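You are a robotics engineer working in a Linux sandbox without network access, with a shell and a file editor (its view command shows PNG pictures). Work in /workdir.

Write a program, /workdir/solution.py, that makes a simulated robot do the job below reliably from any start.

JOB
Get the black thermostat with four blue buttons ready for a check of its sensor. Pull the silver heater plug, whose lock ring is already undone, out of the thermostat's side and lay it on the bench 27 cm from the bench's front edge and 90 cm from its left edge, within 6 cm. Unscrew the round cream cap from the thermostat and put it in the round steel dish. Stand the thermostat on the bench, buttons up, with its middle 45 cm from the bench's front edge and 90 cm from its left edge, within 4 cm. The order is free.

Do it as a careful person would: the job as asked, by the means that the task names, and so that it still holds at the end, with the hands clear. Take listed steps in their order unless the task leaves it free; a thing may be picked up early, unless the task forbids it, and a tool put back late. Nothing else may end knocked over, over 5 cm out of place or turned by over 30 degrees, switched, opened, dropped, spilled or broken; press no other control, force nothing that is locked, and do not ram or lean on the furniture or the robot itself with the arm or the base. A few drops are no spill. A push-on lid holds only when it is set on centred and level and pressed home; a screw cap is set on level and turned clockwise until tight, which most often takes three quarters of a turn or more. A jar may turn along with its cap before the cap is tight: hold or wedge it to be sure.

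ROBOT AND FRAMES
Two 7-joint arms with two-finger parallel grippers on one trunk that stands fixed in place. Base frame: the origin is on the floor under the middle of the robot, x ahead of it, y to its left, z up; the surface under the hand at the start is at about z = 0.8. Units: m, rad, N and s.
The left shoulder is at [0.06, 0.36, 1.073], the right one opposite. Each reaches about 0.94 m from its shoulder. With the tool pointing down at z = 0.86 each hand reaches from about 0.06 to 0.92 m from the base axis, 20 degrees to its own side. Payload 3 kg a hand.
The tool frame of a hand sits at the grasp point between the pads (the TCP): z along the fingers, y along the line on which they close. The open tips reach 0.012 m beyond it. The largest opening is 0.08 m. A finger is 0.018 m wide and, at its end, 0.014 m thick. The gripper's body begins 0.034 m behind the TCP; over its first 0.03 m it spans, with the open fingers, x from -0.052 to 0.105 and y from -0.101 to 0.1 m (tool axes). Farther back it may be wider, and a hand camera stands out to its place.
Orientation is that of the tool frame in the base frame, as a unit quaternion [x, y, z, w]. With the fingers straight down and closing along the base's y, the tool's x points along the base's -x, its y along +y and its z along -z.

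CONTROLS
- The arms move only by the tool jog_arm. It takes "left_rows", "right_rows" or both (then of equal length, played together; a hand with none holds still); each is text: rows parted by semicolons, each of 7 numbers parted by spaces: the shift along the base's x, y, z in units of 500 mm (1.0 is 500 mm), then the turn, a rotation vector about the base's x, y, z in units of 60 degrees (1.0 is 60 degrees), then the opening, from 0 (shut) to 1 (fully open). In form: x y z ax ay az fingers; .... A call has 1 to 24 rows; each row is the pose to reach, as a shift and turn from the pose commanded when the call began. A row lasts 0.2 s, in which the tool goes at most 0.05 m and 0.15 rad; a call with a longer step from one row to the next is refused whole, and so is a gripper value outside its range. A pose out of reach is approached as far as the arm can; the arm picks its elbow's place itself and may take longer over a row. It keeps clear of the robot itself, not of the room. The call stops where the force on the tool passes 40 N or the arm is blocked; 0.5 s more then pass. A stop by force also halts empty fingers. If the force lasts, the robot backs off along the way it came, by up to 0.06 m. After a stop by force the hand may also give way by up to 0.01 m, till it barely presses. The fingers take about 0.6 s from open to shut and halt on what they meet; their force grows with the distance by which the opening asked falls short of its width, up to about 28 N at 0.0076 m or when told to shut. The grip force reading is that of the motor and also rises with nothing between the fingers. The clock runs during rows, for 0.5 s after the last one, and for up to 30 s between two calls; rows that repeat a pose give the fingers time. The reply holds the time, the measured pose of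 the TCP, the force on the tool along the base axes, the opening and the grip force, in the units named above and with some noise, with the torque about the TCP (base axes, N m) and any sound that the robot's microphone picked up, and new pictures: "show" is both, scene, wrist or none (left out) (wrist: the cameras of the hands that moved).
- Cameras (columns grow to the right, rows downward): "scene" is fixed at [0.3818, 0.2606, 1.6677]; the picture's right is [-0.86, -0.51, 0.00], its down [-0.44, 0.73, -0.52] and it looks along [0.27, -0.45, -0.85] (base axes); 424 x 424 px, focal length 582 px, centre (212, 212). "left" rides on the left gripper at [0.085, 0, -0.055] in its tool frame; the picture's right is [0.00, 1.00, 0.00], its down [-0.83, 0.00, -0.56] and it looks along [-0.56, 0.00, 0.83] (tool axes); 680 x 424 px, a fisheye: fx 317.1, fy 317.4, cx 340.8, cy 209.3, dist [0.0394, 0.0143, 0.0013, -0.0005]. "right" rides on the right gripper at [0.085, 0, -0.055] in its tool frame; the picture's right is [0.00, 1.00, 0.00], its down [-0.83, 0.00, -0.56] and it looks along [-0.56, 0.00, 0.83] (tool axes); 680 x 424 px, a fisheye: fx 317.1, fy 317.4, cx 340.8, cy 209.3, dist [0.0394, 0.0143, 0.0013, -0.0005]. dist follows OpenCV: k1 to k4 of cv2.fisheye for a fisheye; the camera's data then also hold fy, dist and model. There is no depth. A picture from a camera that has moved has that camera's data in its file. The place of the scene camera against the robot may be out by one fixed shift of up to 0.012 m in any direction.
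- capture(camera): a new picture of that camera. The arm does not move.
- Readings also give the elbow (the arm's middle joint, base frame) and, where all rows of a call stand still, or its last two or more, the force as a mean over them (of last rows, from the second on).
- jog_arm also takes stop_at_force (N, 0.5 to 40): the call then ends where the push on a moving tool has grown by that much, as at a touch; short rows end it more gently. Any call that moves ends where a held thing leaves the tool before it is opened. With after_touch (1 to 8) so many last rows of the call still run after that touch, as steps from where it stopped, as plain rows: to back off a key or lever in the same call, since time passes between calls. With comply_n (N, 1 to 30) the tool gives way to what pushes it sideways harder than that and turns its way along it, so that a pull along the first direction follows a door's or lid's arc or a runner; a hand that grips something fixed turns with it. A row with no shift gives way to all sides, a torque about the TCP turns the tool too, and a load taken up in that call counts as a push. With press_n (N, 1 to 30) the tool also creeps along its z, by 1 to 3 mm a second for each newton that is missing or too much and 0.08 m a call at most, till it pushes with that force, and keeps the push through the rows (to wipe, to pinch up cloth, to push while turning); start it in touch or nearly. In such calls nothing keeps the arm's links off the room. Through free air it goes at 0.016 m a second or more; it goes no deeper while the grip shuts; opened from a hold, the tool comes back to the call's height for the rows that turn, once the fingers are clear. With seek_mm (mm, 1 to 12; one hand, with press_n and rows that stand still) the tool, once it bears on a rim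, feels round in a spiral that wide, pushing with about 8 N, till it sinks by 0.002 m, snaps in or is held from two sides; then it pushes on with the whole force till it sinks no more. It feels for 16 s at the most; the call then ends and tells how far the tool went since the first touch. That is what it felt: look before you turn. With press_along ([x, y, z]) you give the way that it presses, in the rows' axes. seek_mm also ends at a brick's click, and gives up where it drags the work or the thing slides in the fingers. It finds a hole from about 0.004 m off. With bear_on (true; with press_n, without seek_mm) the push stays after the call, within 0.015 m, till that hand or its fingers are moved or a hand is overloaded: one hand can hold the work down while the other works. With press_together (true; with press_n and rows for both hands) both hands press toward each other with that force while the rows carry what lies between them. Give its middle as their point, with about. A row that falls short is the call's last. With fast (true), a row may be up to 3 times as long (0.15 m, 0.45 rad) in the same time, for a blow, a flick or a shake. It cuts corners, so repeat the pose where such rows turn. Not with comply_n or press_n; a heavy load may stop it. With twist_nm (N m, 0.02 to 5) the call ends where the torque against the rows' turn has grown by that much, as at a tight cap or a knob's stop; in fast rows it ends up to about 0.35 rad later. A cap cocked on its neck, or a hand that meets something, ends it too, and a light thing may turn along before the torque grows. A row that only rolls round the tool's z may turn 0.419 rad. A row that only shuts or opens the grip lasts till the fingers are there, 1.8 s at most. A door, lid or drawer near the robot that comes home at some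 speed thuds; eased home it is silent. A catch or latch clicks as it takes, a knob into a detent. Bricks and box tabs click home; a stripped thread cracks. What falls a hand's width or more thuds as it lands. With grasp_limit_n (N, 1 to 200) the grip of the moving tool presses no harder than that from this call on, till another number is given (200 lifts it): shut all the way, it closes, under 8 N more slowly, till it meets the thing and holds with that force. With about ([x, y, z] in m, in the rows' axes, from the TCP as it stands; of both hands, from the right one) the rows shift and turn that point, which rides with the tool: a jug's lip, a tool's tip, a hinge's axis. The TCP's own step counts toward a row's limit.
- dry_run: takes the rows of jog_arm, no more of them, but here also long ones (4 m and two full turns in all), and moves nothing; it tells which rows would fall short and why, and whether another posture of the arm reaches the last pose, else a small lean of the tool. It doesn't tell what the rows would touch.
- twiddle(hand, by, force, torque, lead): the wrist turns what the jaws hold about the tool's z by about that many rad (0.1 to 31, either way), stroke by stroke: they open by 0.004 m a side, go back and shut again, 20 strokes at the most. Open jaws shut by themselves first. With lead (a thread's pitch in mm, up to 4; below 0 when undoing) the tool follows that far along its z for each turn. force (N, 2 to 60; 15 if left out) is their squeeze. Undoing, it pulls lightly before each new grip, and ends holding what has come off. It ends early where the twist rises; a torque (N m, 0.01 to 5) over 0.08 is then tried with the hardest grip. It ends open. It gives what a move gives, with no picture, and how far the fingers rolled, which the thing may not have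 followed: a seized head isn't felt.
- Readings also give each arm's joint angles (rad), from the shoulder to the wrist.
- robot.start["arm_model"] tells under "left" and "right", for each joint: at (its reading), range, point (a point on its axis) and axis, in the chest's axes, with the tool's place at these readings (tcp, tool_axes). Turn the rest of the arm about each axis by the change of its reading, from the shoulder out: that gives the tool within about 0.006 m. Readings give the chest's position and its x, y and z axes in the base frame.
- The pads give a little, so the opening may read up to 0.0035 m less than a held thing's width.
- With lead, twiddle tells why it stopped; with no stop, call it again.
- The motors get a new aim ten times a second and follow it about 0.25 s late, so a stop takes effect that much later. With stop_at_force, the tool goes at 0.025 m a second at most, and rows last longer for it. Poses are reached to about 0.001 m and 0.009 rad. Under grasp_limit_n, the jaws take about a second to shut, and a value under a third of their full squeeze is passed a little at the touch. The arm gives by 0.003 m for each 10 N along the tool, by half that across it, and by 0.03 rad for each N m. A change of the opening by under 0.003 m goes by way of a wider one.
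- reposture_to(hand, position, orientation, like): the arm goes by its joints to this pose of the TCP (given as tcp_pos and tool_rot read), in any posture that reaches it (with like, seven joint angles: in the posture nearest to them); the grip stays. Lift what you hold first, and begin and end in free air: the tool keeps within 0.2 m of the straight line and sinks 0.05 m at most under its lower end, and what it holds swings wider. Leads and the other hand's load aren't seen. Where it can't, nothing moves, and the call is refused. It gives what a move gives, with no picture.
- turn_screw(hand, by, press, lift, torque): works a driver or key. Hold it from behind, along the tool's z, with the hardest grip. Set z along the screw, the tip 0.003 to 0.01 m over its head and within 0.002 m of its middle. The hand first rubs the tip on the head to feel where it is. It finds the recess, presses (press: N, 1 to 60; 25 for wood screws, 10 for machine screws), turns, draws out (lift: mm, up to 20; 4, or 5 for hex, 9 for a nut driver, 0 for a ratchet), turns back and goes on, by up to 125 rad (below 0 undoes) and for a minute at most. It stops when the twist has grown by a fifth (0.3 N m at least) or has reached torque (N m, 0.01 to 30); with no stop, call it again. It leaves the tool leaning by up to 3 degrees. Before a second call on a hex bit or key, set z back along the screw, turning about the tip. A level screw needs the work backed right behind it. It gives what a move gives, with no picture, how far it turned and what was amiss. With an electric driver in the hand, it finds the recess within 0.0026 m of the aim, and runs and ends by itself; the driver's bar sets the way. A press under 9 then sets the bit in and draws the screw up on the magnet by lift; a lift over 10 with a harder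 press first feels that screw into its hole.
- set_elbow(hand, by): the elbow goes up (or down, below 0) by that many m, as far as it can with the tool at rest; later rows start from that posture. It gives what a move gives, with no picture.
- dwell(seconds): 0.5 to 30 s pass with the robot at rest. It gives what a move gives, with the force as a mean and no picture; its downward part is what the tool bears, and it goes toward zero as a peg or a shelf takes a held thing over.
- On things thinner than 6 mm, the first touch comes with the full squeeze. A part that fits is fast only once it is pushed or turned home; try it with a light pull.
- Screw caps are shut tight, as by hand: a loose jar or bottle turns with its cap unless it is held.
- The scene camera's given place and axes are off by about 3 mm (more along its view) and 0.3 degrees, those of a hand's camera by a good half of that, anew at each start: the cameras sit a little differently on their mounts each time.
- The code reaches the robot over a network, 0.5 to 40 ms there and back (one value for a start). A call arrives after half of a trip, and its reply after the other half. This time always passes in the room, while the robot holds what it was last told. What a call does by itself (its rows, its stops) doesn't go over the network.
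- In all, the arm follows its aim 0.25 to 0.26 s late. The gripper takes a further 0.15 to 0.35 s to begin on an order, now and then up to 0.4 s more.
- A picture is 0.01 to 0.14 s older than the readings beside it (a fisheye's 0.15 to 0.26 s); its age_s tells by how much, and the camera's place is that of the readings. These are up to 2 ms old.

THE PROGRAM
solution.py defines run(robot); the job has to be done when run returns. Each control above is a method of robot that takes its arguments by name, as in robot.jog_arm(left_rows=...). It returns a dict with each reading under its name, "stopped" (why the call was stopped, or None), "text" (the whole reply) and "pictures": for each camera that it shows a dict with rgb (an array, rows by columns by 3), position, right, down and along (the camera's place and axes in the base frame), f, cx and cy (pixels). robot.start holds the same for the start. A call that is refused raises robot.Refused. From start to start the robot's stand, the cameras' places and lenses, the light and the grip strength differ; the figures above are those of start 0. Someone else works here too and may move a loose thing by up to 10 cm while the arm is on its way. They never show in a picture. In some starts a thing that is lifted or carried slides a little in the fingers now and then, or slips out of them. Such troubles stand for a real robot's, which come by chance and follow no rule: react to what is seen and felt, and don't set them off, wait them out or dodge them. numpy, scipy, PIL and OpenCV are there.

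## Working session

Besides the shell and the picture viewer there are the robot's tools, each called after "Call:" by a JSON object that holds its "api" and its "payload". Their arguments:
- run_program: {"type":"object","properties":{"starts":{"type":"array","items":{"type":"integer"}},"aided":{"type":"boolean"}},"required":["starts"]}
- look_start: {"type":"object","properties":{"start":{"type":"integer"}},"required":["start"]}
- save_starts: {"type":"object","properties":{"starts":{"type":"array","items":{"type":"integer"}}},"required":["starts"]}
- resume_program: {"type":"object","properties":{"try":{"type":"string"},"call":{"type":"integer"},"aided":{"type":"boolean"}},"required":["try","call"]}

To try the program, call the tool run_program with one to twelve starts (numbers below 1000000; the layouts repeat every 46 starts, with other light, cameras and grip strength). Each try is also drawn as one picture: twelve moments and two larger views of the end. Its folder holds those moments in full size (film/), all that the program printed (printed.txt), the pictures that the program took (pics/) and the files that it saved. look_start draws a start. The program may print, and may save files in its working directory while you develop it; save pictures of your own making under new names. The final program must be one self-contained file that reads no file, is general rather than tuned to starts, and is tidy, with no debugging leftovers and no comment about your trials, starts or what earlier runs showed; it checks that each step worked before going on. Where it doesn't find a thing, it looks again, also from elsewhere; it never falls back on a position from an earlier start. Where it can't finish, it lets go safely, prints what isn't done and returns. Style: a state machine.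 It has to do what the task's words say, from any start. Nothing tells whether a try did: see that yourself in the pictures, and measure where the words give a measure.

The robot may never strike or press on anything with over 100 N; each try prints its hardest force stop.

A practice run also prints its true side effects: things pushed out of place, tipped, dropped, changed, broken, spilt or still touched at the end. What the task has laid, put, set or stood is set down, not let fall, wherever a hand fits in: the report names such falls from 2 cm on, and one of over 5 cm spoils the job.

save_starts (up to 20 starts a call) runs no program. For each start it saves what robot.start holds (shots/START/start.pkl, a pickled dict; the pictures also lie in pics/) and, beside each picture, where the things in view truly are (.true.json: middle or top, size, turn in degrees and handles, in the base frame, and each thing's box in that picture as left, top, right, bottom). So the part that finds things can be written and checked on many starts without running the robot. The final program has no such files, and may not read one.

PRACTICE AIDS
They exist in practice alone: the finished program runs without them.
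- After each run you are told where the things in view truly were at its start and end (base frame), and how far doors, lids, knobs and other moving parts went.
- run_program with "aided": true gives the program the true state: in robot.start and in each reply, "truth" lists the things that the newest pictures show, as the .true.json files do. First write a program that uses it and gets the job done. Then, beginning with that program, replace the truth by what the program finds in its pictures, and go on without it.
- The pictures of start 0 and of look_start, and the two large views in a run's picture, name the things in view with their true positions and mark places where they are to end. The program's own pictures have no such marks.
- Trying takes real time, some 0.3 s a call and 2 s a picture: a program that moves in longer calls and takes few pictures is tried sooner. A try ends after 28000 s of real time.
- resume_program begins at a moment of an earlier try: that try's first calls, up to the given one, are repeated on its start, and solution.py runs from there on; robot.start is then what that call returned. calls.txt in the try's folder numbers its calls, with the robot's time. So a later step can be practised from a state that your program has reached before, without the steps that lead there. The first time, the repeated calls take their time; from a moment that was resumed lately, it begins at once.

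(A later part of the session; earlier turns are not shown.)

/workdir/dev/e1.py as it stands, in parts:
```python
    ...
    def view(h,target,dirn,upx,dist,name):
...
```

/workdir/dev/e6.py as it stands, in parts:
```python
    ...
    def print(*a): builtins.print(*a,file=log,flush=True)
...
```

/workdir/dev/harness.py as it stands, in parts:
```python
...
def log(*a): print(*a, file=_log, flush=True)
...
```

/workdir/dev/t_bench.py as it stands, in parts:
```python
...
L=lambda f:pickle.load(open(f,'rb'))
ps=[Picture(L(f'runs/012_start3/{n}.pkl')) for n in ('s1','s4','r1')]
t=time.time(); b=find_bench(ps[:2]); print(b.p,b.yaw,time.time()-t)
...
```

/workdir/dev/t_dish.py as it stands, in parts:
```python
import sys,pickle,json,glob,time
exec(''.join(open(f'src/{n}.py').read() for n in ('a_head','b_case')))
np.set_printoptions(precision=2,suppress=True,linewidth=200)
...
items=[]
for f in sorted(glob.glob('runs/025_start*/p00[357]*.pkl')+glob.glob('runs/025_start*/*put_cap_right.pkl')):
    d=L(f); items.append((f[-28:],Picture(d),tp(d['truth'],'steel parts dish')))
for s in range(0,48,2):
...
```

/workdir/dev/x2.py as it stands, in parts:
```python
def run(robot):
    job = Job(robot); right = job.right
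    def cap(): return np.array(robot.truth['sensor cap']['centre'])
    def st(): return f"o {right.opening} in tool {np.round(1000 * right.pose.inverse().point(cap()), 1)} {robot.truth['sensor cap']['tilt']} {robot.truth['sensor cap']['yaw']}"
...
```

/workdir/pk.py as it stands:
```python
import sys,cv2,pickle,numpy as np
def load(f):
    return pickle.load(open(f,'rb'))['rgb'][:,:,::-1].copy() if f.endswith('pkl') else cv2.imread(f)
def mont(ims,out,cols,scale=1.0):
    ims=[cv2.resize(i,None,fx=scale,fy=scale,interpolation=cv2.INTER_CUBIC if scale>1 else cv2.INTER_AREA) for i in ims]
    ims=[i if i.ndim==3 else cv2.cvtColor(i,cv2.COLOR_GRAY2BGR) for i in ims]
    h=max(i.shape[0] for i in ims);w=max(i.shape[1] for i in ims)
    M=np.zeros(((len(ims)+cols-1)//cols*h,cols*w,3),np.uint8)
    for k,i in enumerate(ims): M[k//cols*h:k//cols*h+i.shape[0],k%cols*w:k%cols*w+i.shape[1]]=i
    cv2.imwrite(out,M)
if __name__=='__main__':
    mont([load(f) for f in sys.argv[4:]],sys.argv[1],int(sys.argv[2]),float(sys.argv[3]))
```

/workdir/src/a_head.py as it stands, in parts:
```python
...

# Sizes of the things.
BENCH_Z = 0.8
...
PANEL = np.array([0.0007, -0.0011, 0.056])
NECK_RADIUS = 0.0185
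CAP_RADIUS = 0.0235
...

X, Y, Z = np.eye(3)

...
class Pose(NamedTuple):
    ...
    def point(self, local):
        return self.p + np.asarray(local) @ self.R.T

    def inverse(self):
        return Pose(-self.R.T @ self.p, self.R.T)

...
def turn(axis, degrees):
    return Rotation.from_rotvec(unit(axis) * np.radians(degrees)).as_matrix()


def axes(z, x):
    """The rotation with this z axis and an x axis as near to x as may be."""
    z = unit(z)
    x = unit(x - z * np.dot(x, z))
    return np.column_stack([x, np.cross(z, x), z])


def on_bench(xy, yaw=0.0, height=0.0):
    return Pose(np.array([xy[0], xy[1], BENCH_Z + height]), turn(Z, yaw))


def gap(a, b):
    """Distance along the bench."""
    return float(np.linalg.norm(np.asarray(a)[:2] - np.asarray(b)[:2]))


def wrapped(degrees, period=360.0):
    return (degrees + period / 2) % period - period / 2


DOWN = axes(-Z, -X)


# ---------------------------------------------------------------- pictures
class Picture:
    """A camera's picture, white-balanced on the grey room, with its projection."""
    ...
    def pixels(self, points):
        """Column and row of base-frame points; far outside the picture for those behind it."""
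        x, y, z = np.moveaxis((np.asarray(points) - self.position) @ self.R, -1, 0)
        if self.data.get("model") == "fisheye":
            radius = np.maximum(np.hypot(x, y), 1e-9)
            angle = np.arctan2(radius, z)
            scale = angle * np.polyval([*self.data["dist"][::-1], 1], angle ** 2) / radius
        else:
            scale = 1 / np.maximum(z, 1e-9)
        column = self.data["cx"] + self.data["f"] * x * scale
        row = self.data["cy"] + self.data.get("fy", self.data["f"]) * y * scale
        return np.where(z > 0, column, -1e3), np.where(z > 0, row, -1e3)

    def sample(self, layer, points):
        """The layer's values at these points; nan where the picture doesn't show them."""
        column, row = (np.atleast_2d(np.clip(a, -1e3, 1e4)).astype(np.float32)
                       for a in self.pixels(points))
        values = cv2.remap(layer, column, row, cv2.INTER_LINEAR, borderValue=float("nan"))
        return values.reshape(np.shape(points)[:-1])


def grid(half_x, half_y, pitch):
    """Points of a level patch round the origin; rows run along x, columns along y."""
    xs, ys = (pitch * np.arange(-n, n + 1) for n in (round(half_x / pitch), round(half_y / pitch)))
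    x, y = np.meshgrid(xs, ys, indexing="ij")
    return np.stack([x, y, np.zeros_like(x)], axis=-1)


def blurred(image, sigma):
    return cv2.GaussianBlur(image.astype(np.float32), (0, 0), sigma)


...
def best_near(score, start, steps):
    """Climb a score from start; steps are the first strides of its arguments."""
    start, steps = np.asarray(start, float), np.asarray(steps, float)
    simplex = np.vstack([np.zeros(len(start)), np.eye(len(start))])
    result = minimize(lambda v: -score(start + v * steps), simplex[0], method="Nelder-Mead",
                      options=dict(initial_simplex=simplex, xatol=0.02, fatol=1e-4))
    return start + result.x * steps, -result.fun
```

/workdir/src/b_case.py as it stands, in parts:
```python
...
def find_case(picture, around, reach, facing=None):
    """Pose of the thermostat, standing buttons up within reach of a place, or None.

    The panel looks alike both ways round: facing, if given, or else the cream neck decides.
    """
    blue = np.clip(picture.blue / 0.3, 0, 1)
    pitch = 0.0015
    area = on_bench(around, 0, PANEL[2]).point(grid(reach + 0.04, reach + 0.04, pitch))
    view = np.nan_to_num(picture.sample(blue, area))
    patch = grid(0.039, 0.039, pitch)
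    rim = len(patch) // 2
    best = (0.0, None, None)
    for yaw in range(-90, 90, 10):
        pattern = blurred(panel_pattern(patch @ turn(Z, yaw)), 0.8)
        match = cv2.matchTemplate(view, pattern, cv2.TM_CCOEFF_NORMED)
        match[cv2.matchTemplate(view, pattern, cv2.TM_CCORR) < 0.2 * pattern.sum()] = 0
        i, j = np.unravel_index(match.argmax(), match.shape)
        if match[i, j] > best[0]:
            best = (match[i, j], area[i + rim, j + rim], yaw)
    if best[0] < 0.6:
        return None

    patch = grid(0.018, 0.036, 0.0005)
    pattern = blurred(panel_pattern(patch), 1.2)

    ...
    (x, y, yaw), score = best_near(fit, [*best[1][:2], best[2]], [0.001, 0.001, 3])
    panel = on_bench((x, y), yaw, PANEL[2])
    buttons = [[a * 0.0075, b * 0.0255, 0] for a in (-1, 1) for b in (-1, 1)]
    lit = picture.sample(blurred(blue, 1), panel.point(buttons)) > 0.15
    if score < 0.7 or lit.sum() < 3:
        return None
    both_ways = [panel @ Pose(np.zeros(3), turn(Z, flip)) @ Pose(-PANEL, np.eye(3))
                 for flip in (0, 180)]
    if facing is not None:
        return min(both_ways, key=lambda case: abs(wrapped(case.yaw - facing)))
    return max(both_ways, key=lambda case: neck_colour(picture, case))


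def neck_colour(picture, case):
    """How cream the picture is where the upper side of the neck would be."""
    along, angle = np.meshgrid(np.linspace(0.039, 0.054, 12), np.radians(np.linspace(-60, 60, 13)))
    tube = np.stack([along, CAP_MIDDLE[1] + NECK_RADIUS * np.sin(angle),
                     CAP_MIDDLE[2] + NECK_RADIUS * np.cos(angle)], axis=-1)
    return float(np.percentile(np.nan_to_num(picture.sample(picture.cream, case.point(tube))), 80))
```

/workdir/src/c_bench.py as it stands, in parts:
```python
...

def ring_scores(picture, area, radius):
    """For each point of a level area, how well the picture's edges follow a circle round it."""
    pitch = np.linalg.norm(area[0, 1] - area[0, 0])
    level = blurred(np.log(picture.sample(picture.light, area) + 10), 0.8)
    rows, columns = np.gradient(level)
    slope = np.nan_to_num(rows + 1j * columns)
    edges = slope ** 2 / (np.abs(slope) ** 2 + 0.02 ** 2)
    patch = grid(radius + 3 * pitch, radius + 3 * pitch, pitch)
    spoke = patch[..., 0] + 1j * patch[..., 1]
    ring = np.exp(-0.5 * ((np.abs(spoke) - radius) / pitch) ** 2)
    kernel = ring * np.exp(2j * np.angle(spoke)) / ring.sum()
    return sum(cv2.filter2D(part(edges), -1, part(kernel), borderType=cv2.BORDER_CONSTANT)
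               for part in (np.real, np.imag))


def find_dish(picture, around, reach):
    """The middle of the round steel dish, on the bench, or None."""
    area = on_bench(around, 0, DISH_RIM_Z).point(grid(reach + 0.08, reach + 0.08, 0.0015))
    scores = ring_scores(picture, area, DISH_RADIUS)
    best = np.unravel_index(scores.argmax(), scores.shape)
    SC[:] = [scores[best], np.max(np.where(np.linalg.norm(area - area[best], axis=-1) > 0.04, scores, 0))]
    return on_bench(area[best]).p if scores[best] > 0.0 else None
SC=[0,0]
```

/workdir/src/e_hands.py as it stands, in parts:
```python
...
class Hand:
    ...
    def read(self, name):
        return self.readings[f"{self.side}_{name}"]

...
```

```bash
cd /workdir && python - <<'E'
import re
s=open('src/a_head.py').read()
a=s.index('# Sizes of the things.'); b=s.index('X, Y, Z = np.eye(3)')
s=s[:a]+'''# Sizes of the things. Places on the case are in its own frame; heights are over the bench.
BENCH_Z = 0.8
CASE_HALF = np.array([0.0345, 0.047])
PANEL = np.array([0.0007, -0.0011, 0.056])
CAP_MIDDLE = np.array([0.055, 0.001, 0.029])
CAP_HALF_HEIGHT = 0.0075
CAP_CIRCLES = ((-0.0075, 0.0235), (-0.0005, 0.0235), (0.0075, 0.011))
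NECK_CIRCLE = (-0.0205, 0.0195)
PLUG_MIDDLE = np.array([-0.006, -0.063, 0.032])
PLUG_HALF = np.array([0.0145, 0.0065])
DISH_RIM = (0.042, 0.074)
DISH_FLOOR = (0.014, 0.062)

'''+s[b:]
s=s.replace('''            scale = angle * np.polyval([*self.data["dist"][::-1], 1], angle ** 2) / radius
        else:
            scale = 1 / np.maximum(z, 1e-9)
''','''            scale = angle * np.polyval([*self.data["dist"][::-1], 1], angle ** 2) / radius
            shown = angle < 1.12
        else:
            scale = 1 / np.maximum(z, 1e-9)
            shown = z > 0
''').replace("return np.where(z > 0, column, -1e3), np.where(z > 0, row, -1e3)","return np.where(shown, column, -1e3), np.where(shown, row, -1e3)").replace("far outside the picture for those behind it.","far off the picture for those out of view.")
s=s.replace('''        column, row = (np.atleast_2d(np.clip(a, -1e3, 1e4)).astype(np.float32)
                       for a in self.pixels(points))
        values = cv2.remap(layer, column, row, cv2.INTER_LINEAR, borderValue=float("nan"))
        return values.reshape(np.shape(points)[:-1])
''','''        return values_at(layer, *self.pixels(points))


def values_at(layer, columns, rows):
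    maps = (np.atleast_2d(np.clip(a, -1e3, 1e4)).astype(np.float32) for a in (columns, rows))
    values = cv2.remap(layer, *maps, cv2.INTER_LINEAR, borderValue=float("nan"))
    return values.reshape(np.shape(columns))
''')
s=s.replace('''def blurred(image, sigma):''','''def peak(scores, allowed=True):
    """Index of the highest of the allowed scores."""
    return np.unravel_index(np.where(allowed, scores, -np.inf).argmax(), scores.shape)


def filtered(image, kernel):
    return cv2.filter2D(image.astype(np.float32), -1, kernel.astype(np.float32),
                        borderType=cv2.BORDER_CONSTANT)


def blurred(image, sigma):''')
s=s.replace('''def gap(a, b):
    """Distance along the bench."""
    return float(np.linalg.norm(np.asarray(a)[:2] - np.asarray(b)[:2]))
''','''def gap(a, b):
    """Distance along the bench."""
    return np.linalg.norm(np.asarray(a)[..., :2] - np.asarray(b)[..., :2], axis=-1)


def off_case(case, points):
    """Distance along the bench from the standing case, its neck included."""
    local = case.inverse().point(points)[..., :2]
    body = np.linalg.norm(np.maximum(np.abs(local) - CASE_HALF, 0), axis=-1)
    neck = np.linalg.norm(np.maximum(np.abs(local - [0.045, 0]) - [0.011, 0.02], 0), axis=-1)
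    return np.minimum(body, neck)
''')
open('src/a_head.py','w').write(s)

s=open('src/b_case.py').read()
s=s.replace("NECK_RADIUS","NECK_CIRCLE[1]")
s=s.replace("i, j = np.unravel_index(match.argmax(), match.shape)","i, j = peak(match)")
s=s.replace('''    The panel looks alike both ways round: facing, if given, or else the cream neck decides.''','''    The panel looks alike both ways round: the cream neck decides, or, where that is not
    plain to see, the yaw that the case is thought to be facing.''')
s=s.replace('''    if facing is not None:
        return min(both_ways, key=lambda case: abs(wrapped(case.yaw - facing)))
    return max(both_ways, key=lambda case: neck_colour(picture, case))
''','''    colours = [neck_colour(picture, case) for case in both_ways]
    if facing is None or abs(colours[0] - colours[1]) > 0.12:
        return both_ways[int(np.argmax(colours))]
    return min(both_ways, key=lambda case: abs(wrapped(case.yaw - facing)))
''')
open('src/b_case.py','w').write(s)

s=open('src/c_bench.py').read()
s=s[:s.index('def ring_scores')]+'''def ring_scores(picture, area, radius):
    """For each point of a level area, how well the picture's edges follow a circle round it."""
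    pitch = np.linalg.norm(area[0, 1] - area[0, 0])
    level = np.log(picture.sample(picture.light, area) + 10)
    rows, columns = np.gradient(blurred(level, 0.7) - blurred(level, 1.5))
    slope = np.nan_to_num(rows + 1j * columns)
    edges = slope ** 2 / (np.abs(slope) ** 2 + 0.01 ** 2)
    patch = grid(radius + 3 * pitch, radius + 3 * pitch, pitch)
    spoke = patch[..., 0] + 1j * patch[..., 1]
    ring = np.exp(-0.5 * ((np.abs(spoke) - radius) / pitch) ** 2)
    kernel = ring * np.exp(2j * np.angle(spoke)) / ring.sum()
    return filtered(edges.real, kernel.real) + filtered(edges.imag, kernel.imag)


def find_dish(pictures, around, reach):
    """The middle of the round steel dish, on the bench, or None."""
    area = on_bench(around).point(grid(reach + 0.085, reach + 0.085, 0.0015))
    scores = np.mean([ring_scores(picture, area + height * Z, radius)
                      for picture in pictures for height, radius in (DISH_RIM, DISH_FLOOR)], axis=0)
    best = peak(scores, gap(area, around) < reach)
    return area[best] if scores[best] > 0.27 else None


def free_headings(picture, dish, offset):
    """Headings from the dish's middle, first those where a cap at this offset meets least."""
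    area = on_bench(dish, 0, DISH_FLOOR[0] + 0.006).point(grid(0.05, 0.05, 0.0007))
    level = np.log(picture.sample(picture.light, area) + 10)
    detail = np.nan_to_num(np.abs(blurred(level, 1) - blurred(level, 3)))
    clutter = np.clip(detail - 0.03, 0, 0.1) * (gap(area, dish) < 0.04)

    def under_cap(heading):
        spot = dish + turn(Z, heading) @ X * offset
        return (clutter * np.clip(1 - gap(area, spot) / 0.04, 0, 1)).sum()

    return sorted(range(0, 360, 5), key=under_cap)
'''
open('src/c_bench.py','w').write(s)
E
cat > src/d_small.py <<'E'


# ---------------------------------------------------------------- finding the cap and the plug

def outline_score(picture, cream, cap, circles):
    """How much creamier the picture is inside the outline of a cap than just outside it.

    The cap's axis is the x of its pose; circles are pairs of a place on that axis and a radius.
    """
    angles = np.radians(np.arange(0, 360, 7.5))
    rounds = [np.column_stack([0 * angles + along, radius * np.cos(angles), radius * np.sin(angles)])
              for along, radius in circles]
    points = np.column_stack(picture.pixels(cap.point(np.vstack(rounds))))
    outline = points[np.argmax(points @ [np.cos(angles), np.sin(angles)], axis=0)]
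    middle = outline.mean(axis=0)
    scales = np.array([0.2, 0.5, 0.75, 0.87, 0.95, 1.05, 1.13, 1.25])[:, None, None]
    seen = np.nan_to_num(values_at(cream, *np.moveaxis(middle + scales * (outline - middle), 2, 0)))
    return float(seen[:5].mean() - seen[5:].mean())


def cream_layer(picture):
    """1 where the picture is cream, 0 where it is grey or a strong yellow or brown."""
    return (np.clip((picture.cream - 0.05) / 0.07, 0, 1)
            * np.clip((0.42 - picture.cream) / 0.07, 0, 1)).astype(np.float32)


def find_cap_on_neck(picture, case):
    """The middle of the cap, if it sits on the neck at about the place expected, or None."""
    cream = cream_layer(picture)

    def cap(shift):
        return case @ Pose(CAP_MIDDLE + [0, *shift], np.eye(3))

    def fit(shift):
        return outline_score(picture, cream, cap(shift), (*CAP_CIRCLES, NECK_CIRCLE))

    start = max(grid(0.024, 0.024, 0.006).reshape(-1, 3)[:, :2], key=fit)
    shift, score = best_near(fit, start, [0.002, 0.002])
    return cap(shift).p if score > 0.7 else None


def find_loose_cap(picture, around, reach, height=0.0):
    """The middle of the cap, lying flat on a surface at this height, or None."""
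    cream = cream_layer(picture)
    area = on_bench(around, 0, height + CAP_HALF_HEIGHT).point(grid(reach + 0.035, reach + 0.035, 0.002))
    distance = gap(grid(0.034, 0.034, 0.002), (0, 0))
    disc, ring = distance < 0.022, (distance > 0.027) & (distance < 0.035)
    scores = filtered(np.nan_to_num(picture.sample(cream, area)), disc / disc.sum() - ring / ring.sum())
    start = area[peak(scores, gap(area, around) < reach)]

    def fit(xy):
        return outline_score(picture, cream, Pose(np.append(xy, start[2]), axes(X, Z)), CAP_CIRCLES)

    xy, score = best_near(fit, start[:2], [0.002, 0.002])
    return np.append(xy, start[2]) if score > 0.7 else None


def glitter(picture, area):
    """1 where a level area, in steps of 1 mm, shows bright and dark specks close together."""
    level = np.log(picture.sample(picture.light, area) + 10)
    rows, columns = np.gradient(blurred(level, 0.6))
    a, b, c = (blurred(product, 1.5) for product in (rows * rows, rows * columns, columns * columns))
    both_ways = np.sqrt(np.maximum((a + c) / 2 - np.hypot((a - c) / 2, b), 0))
    bright = blurred(level, 2.0) - np.nanmedian(level) > -0.8
    return np.nan_to_num(np.clip(both_ways / 0.06, 0, 1)) * bright


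def find_plug(picture, around, reach, case):
    """Pose of a plug that lies on the bench, x along it, or None."""
    area = on_bench(around, 0, PLUG_HALF[1]).point(grid(reach + 0.025, reach + 0.025, 0.001))
    specks = glitter(picture, area)
    allowed = (gap(area, around) < reach) & (off_case(case, area) > 0.005)
    best = (0.0, None)
    for yaw in range(-90, 90, 10):
        local = np.abs(grid(0.025, 0.025, 0.001) @ turn(Z, yaw))[..., :2]
        body = (local < PLUG_HALF).all(axis=-1)
        border = (local < PLUG_HALF + 0.009).all(axis=-1) & (local > PLUG_HALF + 0.003).any(axis=-1)
        scores = filtered(specks, body / body.sum() - border / border.sum())
        at = peak(scores, allowed)
        if scores[at] > best[0]:
            best = (scores[at], Pose(area[at], turn(Z, yaw)))
    return best[1] if best[0] > 0.5 else None
E
cat > dev/t_small.py <<'E'
import sys,pickle,json,glob,time
src=''.join(open(f'src/{n}.py').read() for n in ('a_head','b_case','c_bench','d_small'))
src=src.replace("    return cap(shift).p if","    SC[:]=[score]\n    return cap(shift).p if").replace("    return np.append(xy, start[2]) if","    SC[:]=[score]\n    return np.append(xy, start[2]) if").replace("    return best[1] if","    SC[:]=[best[0]]\n    return best[1] if").replace("    return area[best] if","    SC[:]=[scores[best]]\n    return area[best] if")
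SC=[0]
exec(src)
np.set_printoptions(precision=3,suppress=True,linewidth=200)
L=lambda f:pickle.load(open(f,'rb'))
def T(d,n):
    for t in d.get('truth') or []:
        if t['name']==n: return t
def tp(d,n): return np.array(T(d,n)['centre'])
def mm(a,b): return None if a is None else np.round(1000*(a-b),1)
if __name__=='__main__':
    CASE_GRIP = Pose(np.array([0, 0.040, 0.044]), turn(X, -28) @ axes(-Z, Y))
    for f in sorted(glob.glob('runs/025_start*/*unscrew_right.pkl')):
        d=L(f); h=d['hands']['left']; case=Pose(np.array(h[0]),Rotation.from_quat(h[1]).as_matrix())@CASE_GRIP.inverse()
        c=find_cap_on_neck(Picture(d),case); print(f,None if c is None else mm(case.inverse().point(c),case.inverse().point(tp(d,'sensor cap'))),mm(case.inverse().point(tp(d,'sensor cap')),CAP_MIDDLE),SC)
    for f in sorted(glob.glob('runs/025_start*/*put_cap_right.pkl')):
        d=L(f); p=Picture(d); dish=tp(d,'steel parts dish'); c=find_dish([p],dish,0.14); print(f,mm(c,dish),SC,free_headings(p,c,0.037)[:6])
    for n in 'q2 e0 e1 e2 d2 d3 d4'.split():
        d=L(f'runs/012_start3/{n}.pkl'); p=Picture(d)
        c=find_plug(p,(0.68,0),0.14,on_bench((0.77,0.05) if n[0]=='q' else (0.86,0))); print(n,'plug',c and (c.p,c.yaw),SC,end=' ')
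        c=find_loose_cap(p,(0.6,0.1),0.3,0.014); print('cap',c,SC)
E
python dev/t_small.py
```

```text
Traceback (most recent call last):
  File "/workdir/dev/t_small.py", line 16, in <module>
    d=L(f); h=d['hands']['left']; case=Pose(np.array(h[0]),Rotation.from_quat(h[1]).as_matrix())@CASE_GRIP.inverse()
                                                           ~~~~~~~~~~~~~~~~~~^^^^^^
  File "scipy/spatial/transform/_rotation.pyx", line 1012, in scipy.spatial.transform._rotation.Rotation.from_quat
  File "scipy/spatial/transform/_rotation.pyx", line 850, in scipy.spatial.transform._rotation.Rotation.__init__
ValueError: Expected `quat` to have shape (4,) or (N, 4), got ().
```

```bash
cd /workdir && ls src dev && python - <<'E'
s=open('dev/t_small.py').read()
s=s.replace("h=d['hands']['left']; case=Pose(np.array(h[0]),Rotation.from_quat(h[1]).as_matrix())@CASE_GRIP.inverse()","R=turn(Z,-68)@turn(Y,-38); case=Pose(np.array([0.63,0.05,0.8025])+R[:,0]*0.0345,R)")
open('dev/t_small.py','w').write(s)
E
python dev/t_small.py
```

```text
dev:
cam.py
e1.py
e10.py
e11.py
e2.py
e3.py
e4.py
e5.py
e6.py
e7.py
e8.py
e9.py
harness.py
ik.py
lib0.py
r1.py
t_bench.py
t_case.py
t_dish.py
t_small.py
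x1.py
x2.py
x3.py

src:
a_head.py
b_case.py
c_bench.py
d_small.py
e_hands.py
f_job.py
runs/025_start0/p026_unscrew_right.pkl None [ 1.3 -3.   1. ] [np.float64(0.4086134135723114)]
runs/025_start0/p073_unscrew_right.pkl None [52.5 -1.5 -1. ] [np.float64(0.5574194192886353)]
runs/025_start0/p076_unscrew_right.pkl None [  42.6 -143.7  -69.4] [np.float64(0.0)]
runs/025_start1/p026_unscrew_right.pkl None [  4.4  10.7 -18. ] [np.float64(0.35272619128227234)]
runs/025_start2/p026_unscrew_right.pkl None [ 1.2 -2.9 -2.8] [np.float64(0.4282015562057495)]
runs/025_start2/p087_unscrew_right.pkl None [51.1 -2.8 -3.7] [np.float64(0.5757603645324707)]
runs/025_start2/p090_unscrew_right.pkl None [  39.9 -141.1  -71.1] [np.float64(0.0)]
runs/025_start0/p093_put_cap_right.pkl [  0.   0. -21.] [np.float32(0.32742232)] [315, 310, 320, 305, 325, 300]
runs/025_start0/p095_put_cap_right.pkl [  1.5   0.  -21. ] [np.float32(0.32818544)] [135, 130, 140, 125, 145, 120]
runs/025_start0/p102_put_cap_right.pkl [ -1.5   0.  -21. ] [np.float32(0.52823853)] [135, 130, 140, 125, 145, 120]
runs/025_start2/p107_put_cap_right.pkl [  0.    1.5 -21. ] [np.float32(0.35190034)] [315, 310, 320, 305, 325, 300]
runs/025_start2/p109_put_cap_right.pkl [ -1.5   1.5 -21. ] [np.float32(0.3476118)] [130, 135, 125, 140, 120, 145]
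q2 plug None [np.float32(0.4761155)] cap None [np.float64(0.04720119759440422)]
e0 plug (array([ 0.683, -0.012,  0.806]), np.float64(70.0)) [np.float32(0.50433046)] cap None [np.float64(0.20147763192653656)]
e1 plug None [np.float32(0.45772234)] cap None [np.float64(0.02396179735660553)]
e2 plug (array([ 0.677, -0.017,  0.806]), np.float64(40.0)) [np.float32(0.55228966)] cap None [np.float64(0.02508104220032692)]
d2 plug None [np.float32(0.23578107)] cap None [np.float64(0.02883930690586567)]
d3 plug None [np.float32(0.4900131)] cap None [np.float64(0.07709936052560806)]
d4 plug (array([ 0.764, -0.014,  0.806]), np.float64(80.0)) [np.float32(0.54112035)] cap None [np.float64(0.03743859380483627)]
```

```bash
cd /workdir && cat > dev/t2.py <<'E'
exec(open('dev/t_small.py').read().split("if __name__")[0])
sys.path.insert(0,'.')
from pk import mont
ims=[]
for s in (0,1,2):
    d=L(f'runs/025_start{s}/p026_unscrew_right.pkl'); p=Picture(d)
    ims+= [d['rgb'][80:330,200:480,::-1].copy(),np.clip(p.cream*800,0,255).astype(np.uint8)[80:330,200:480],(cream_layer(p)*255).astype(np.uint8)[80:330,200:480]]
    print(np.percentile(p.cream[170:230,300:350],[10,50,90]))
for n in ('q2','e2','d4'):
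    d=L(f'runs/012_start3/{n}.pkl'); p=Picture(d); area=on_bench((0.68,0),0,0.0065).point(grid(0.125,0.14,0.001))
    ims+=[np.nan_to_num(p.sample(p.light,area)).astype(np.uint8),(glitter(p,area)*255).astype(np.uint8)]
mont(ims,'v/a.png',3,1.3)
E
python dev/t2.py
```

```text
[0.072 0.085 0.105]
[-0.03   0.071  0.089]
[0.077 0.088 0.103]
```

View /workdir/v/a.png

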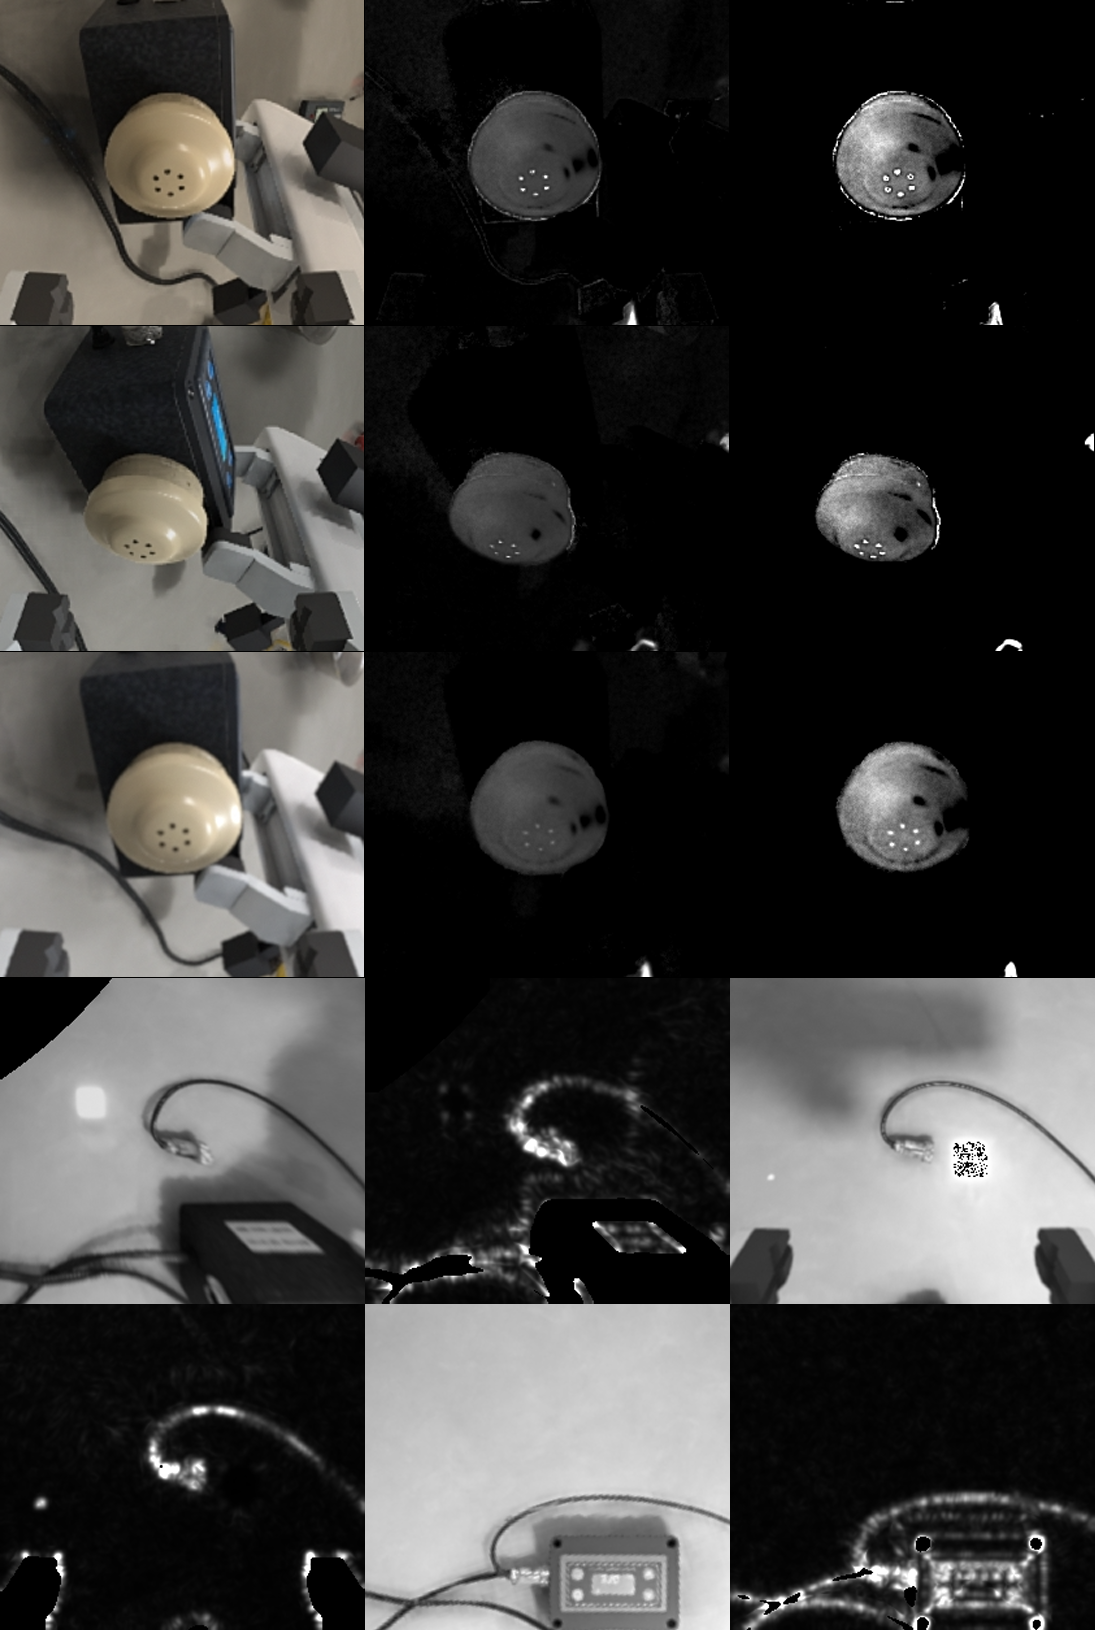

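```bash
cd /workdir && python - <<'E'
s=open('src/d_small.py').read()
s=s.replace('''    return (np.clip((picture.cream - 0.05) / 0.07, 0, 1)
            * np.clip((0.42 - picture.cream) / 0.07, 0, 1)).astype(np.float32)''','''    return np.interp(blurred(picture.cream, 0.8), [0.025, 0.055, 0.2, 0.26], [0, 1, 1, 0]).astype(np.float32)''')
open('src/d_small.py','w').write(s)
E
python dev/t_small.py | head -7
```

```text
runs/025_start0/p026_unscrew_right.pkl [-1.3 -1.8 -2.4] [ 1.3 -3.   1. ] [np.float64(0.9112693667411804)]
runs/025_start0/p073_unscrew_right.pkl [-52.5  -2.1  -3.1] [52.5 -1.5 -1. ] [np.float64(0.7247525453567505)]
runs/025_start0/p076_unscrew_right.pkl None [  42.6 -143.7  -69.4] [np.float64(0.0)]
runs/025_start1/p026_unscrew_right.pkl [-4.4 -3.2  1.6] [  4.4  10.7 -18. ] [np.float64(0.9152697324752808)]
runs/025_start2/p026_unscrew_right.pkl [-1.2 -1.8 -0.8] [ 1.2 -2.9 -2.8] [np.float64(0.8641027808189392)]
runs/025_start2/p087_unscrew_right.pkl [-51.1  -2.3  -1.4] [51.1 -2.8 -3.7] [np.float64(0.767094075679779)]
runs/025_start2/p090_unscrew_right.pkl None [  39.9 -141.1  -71.1] [np.float64(0.0)]
```

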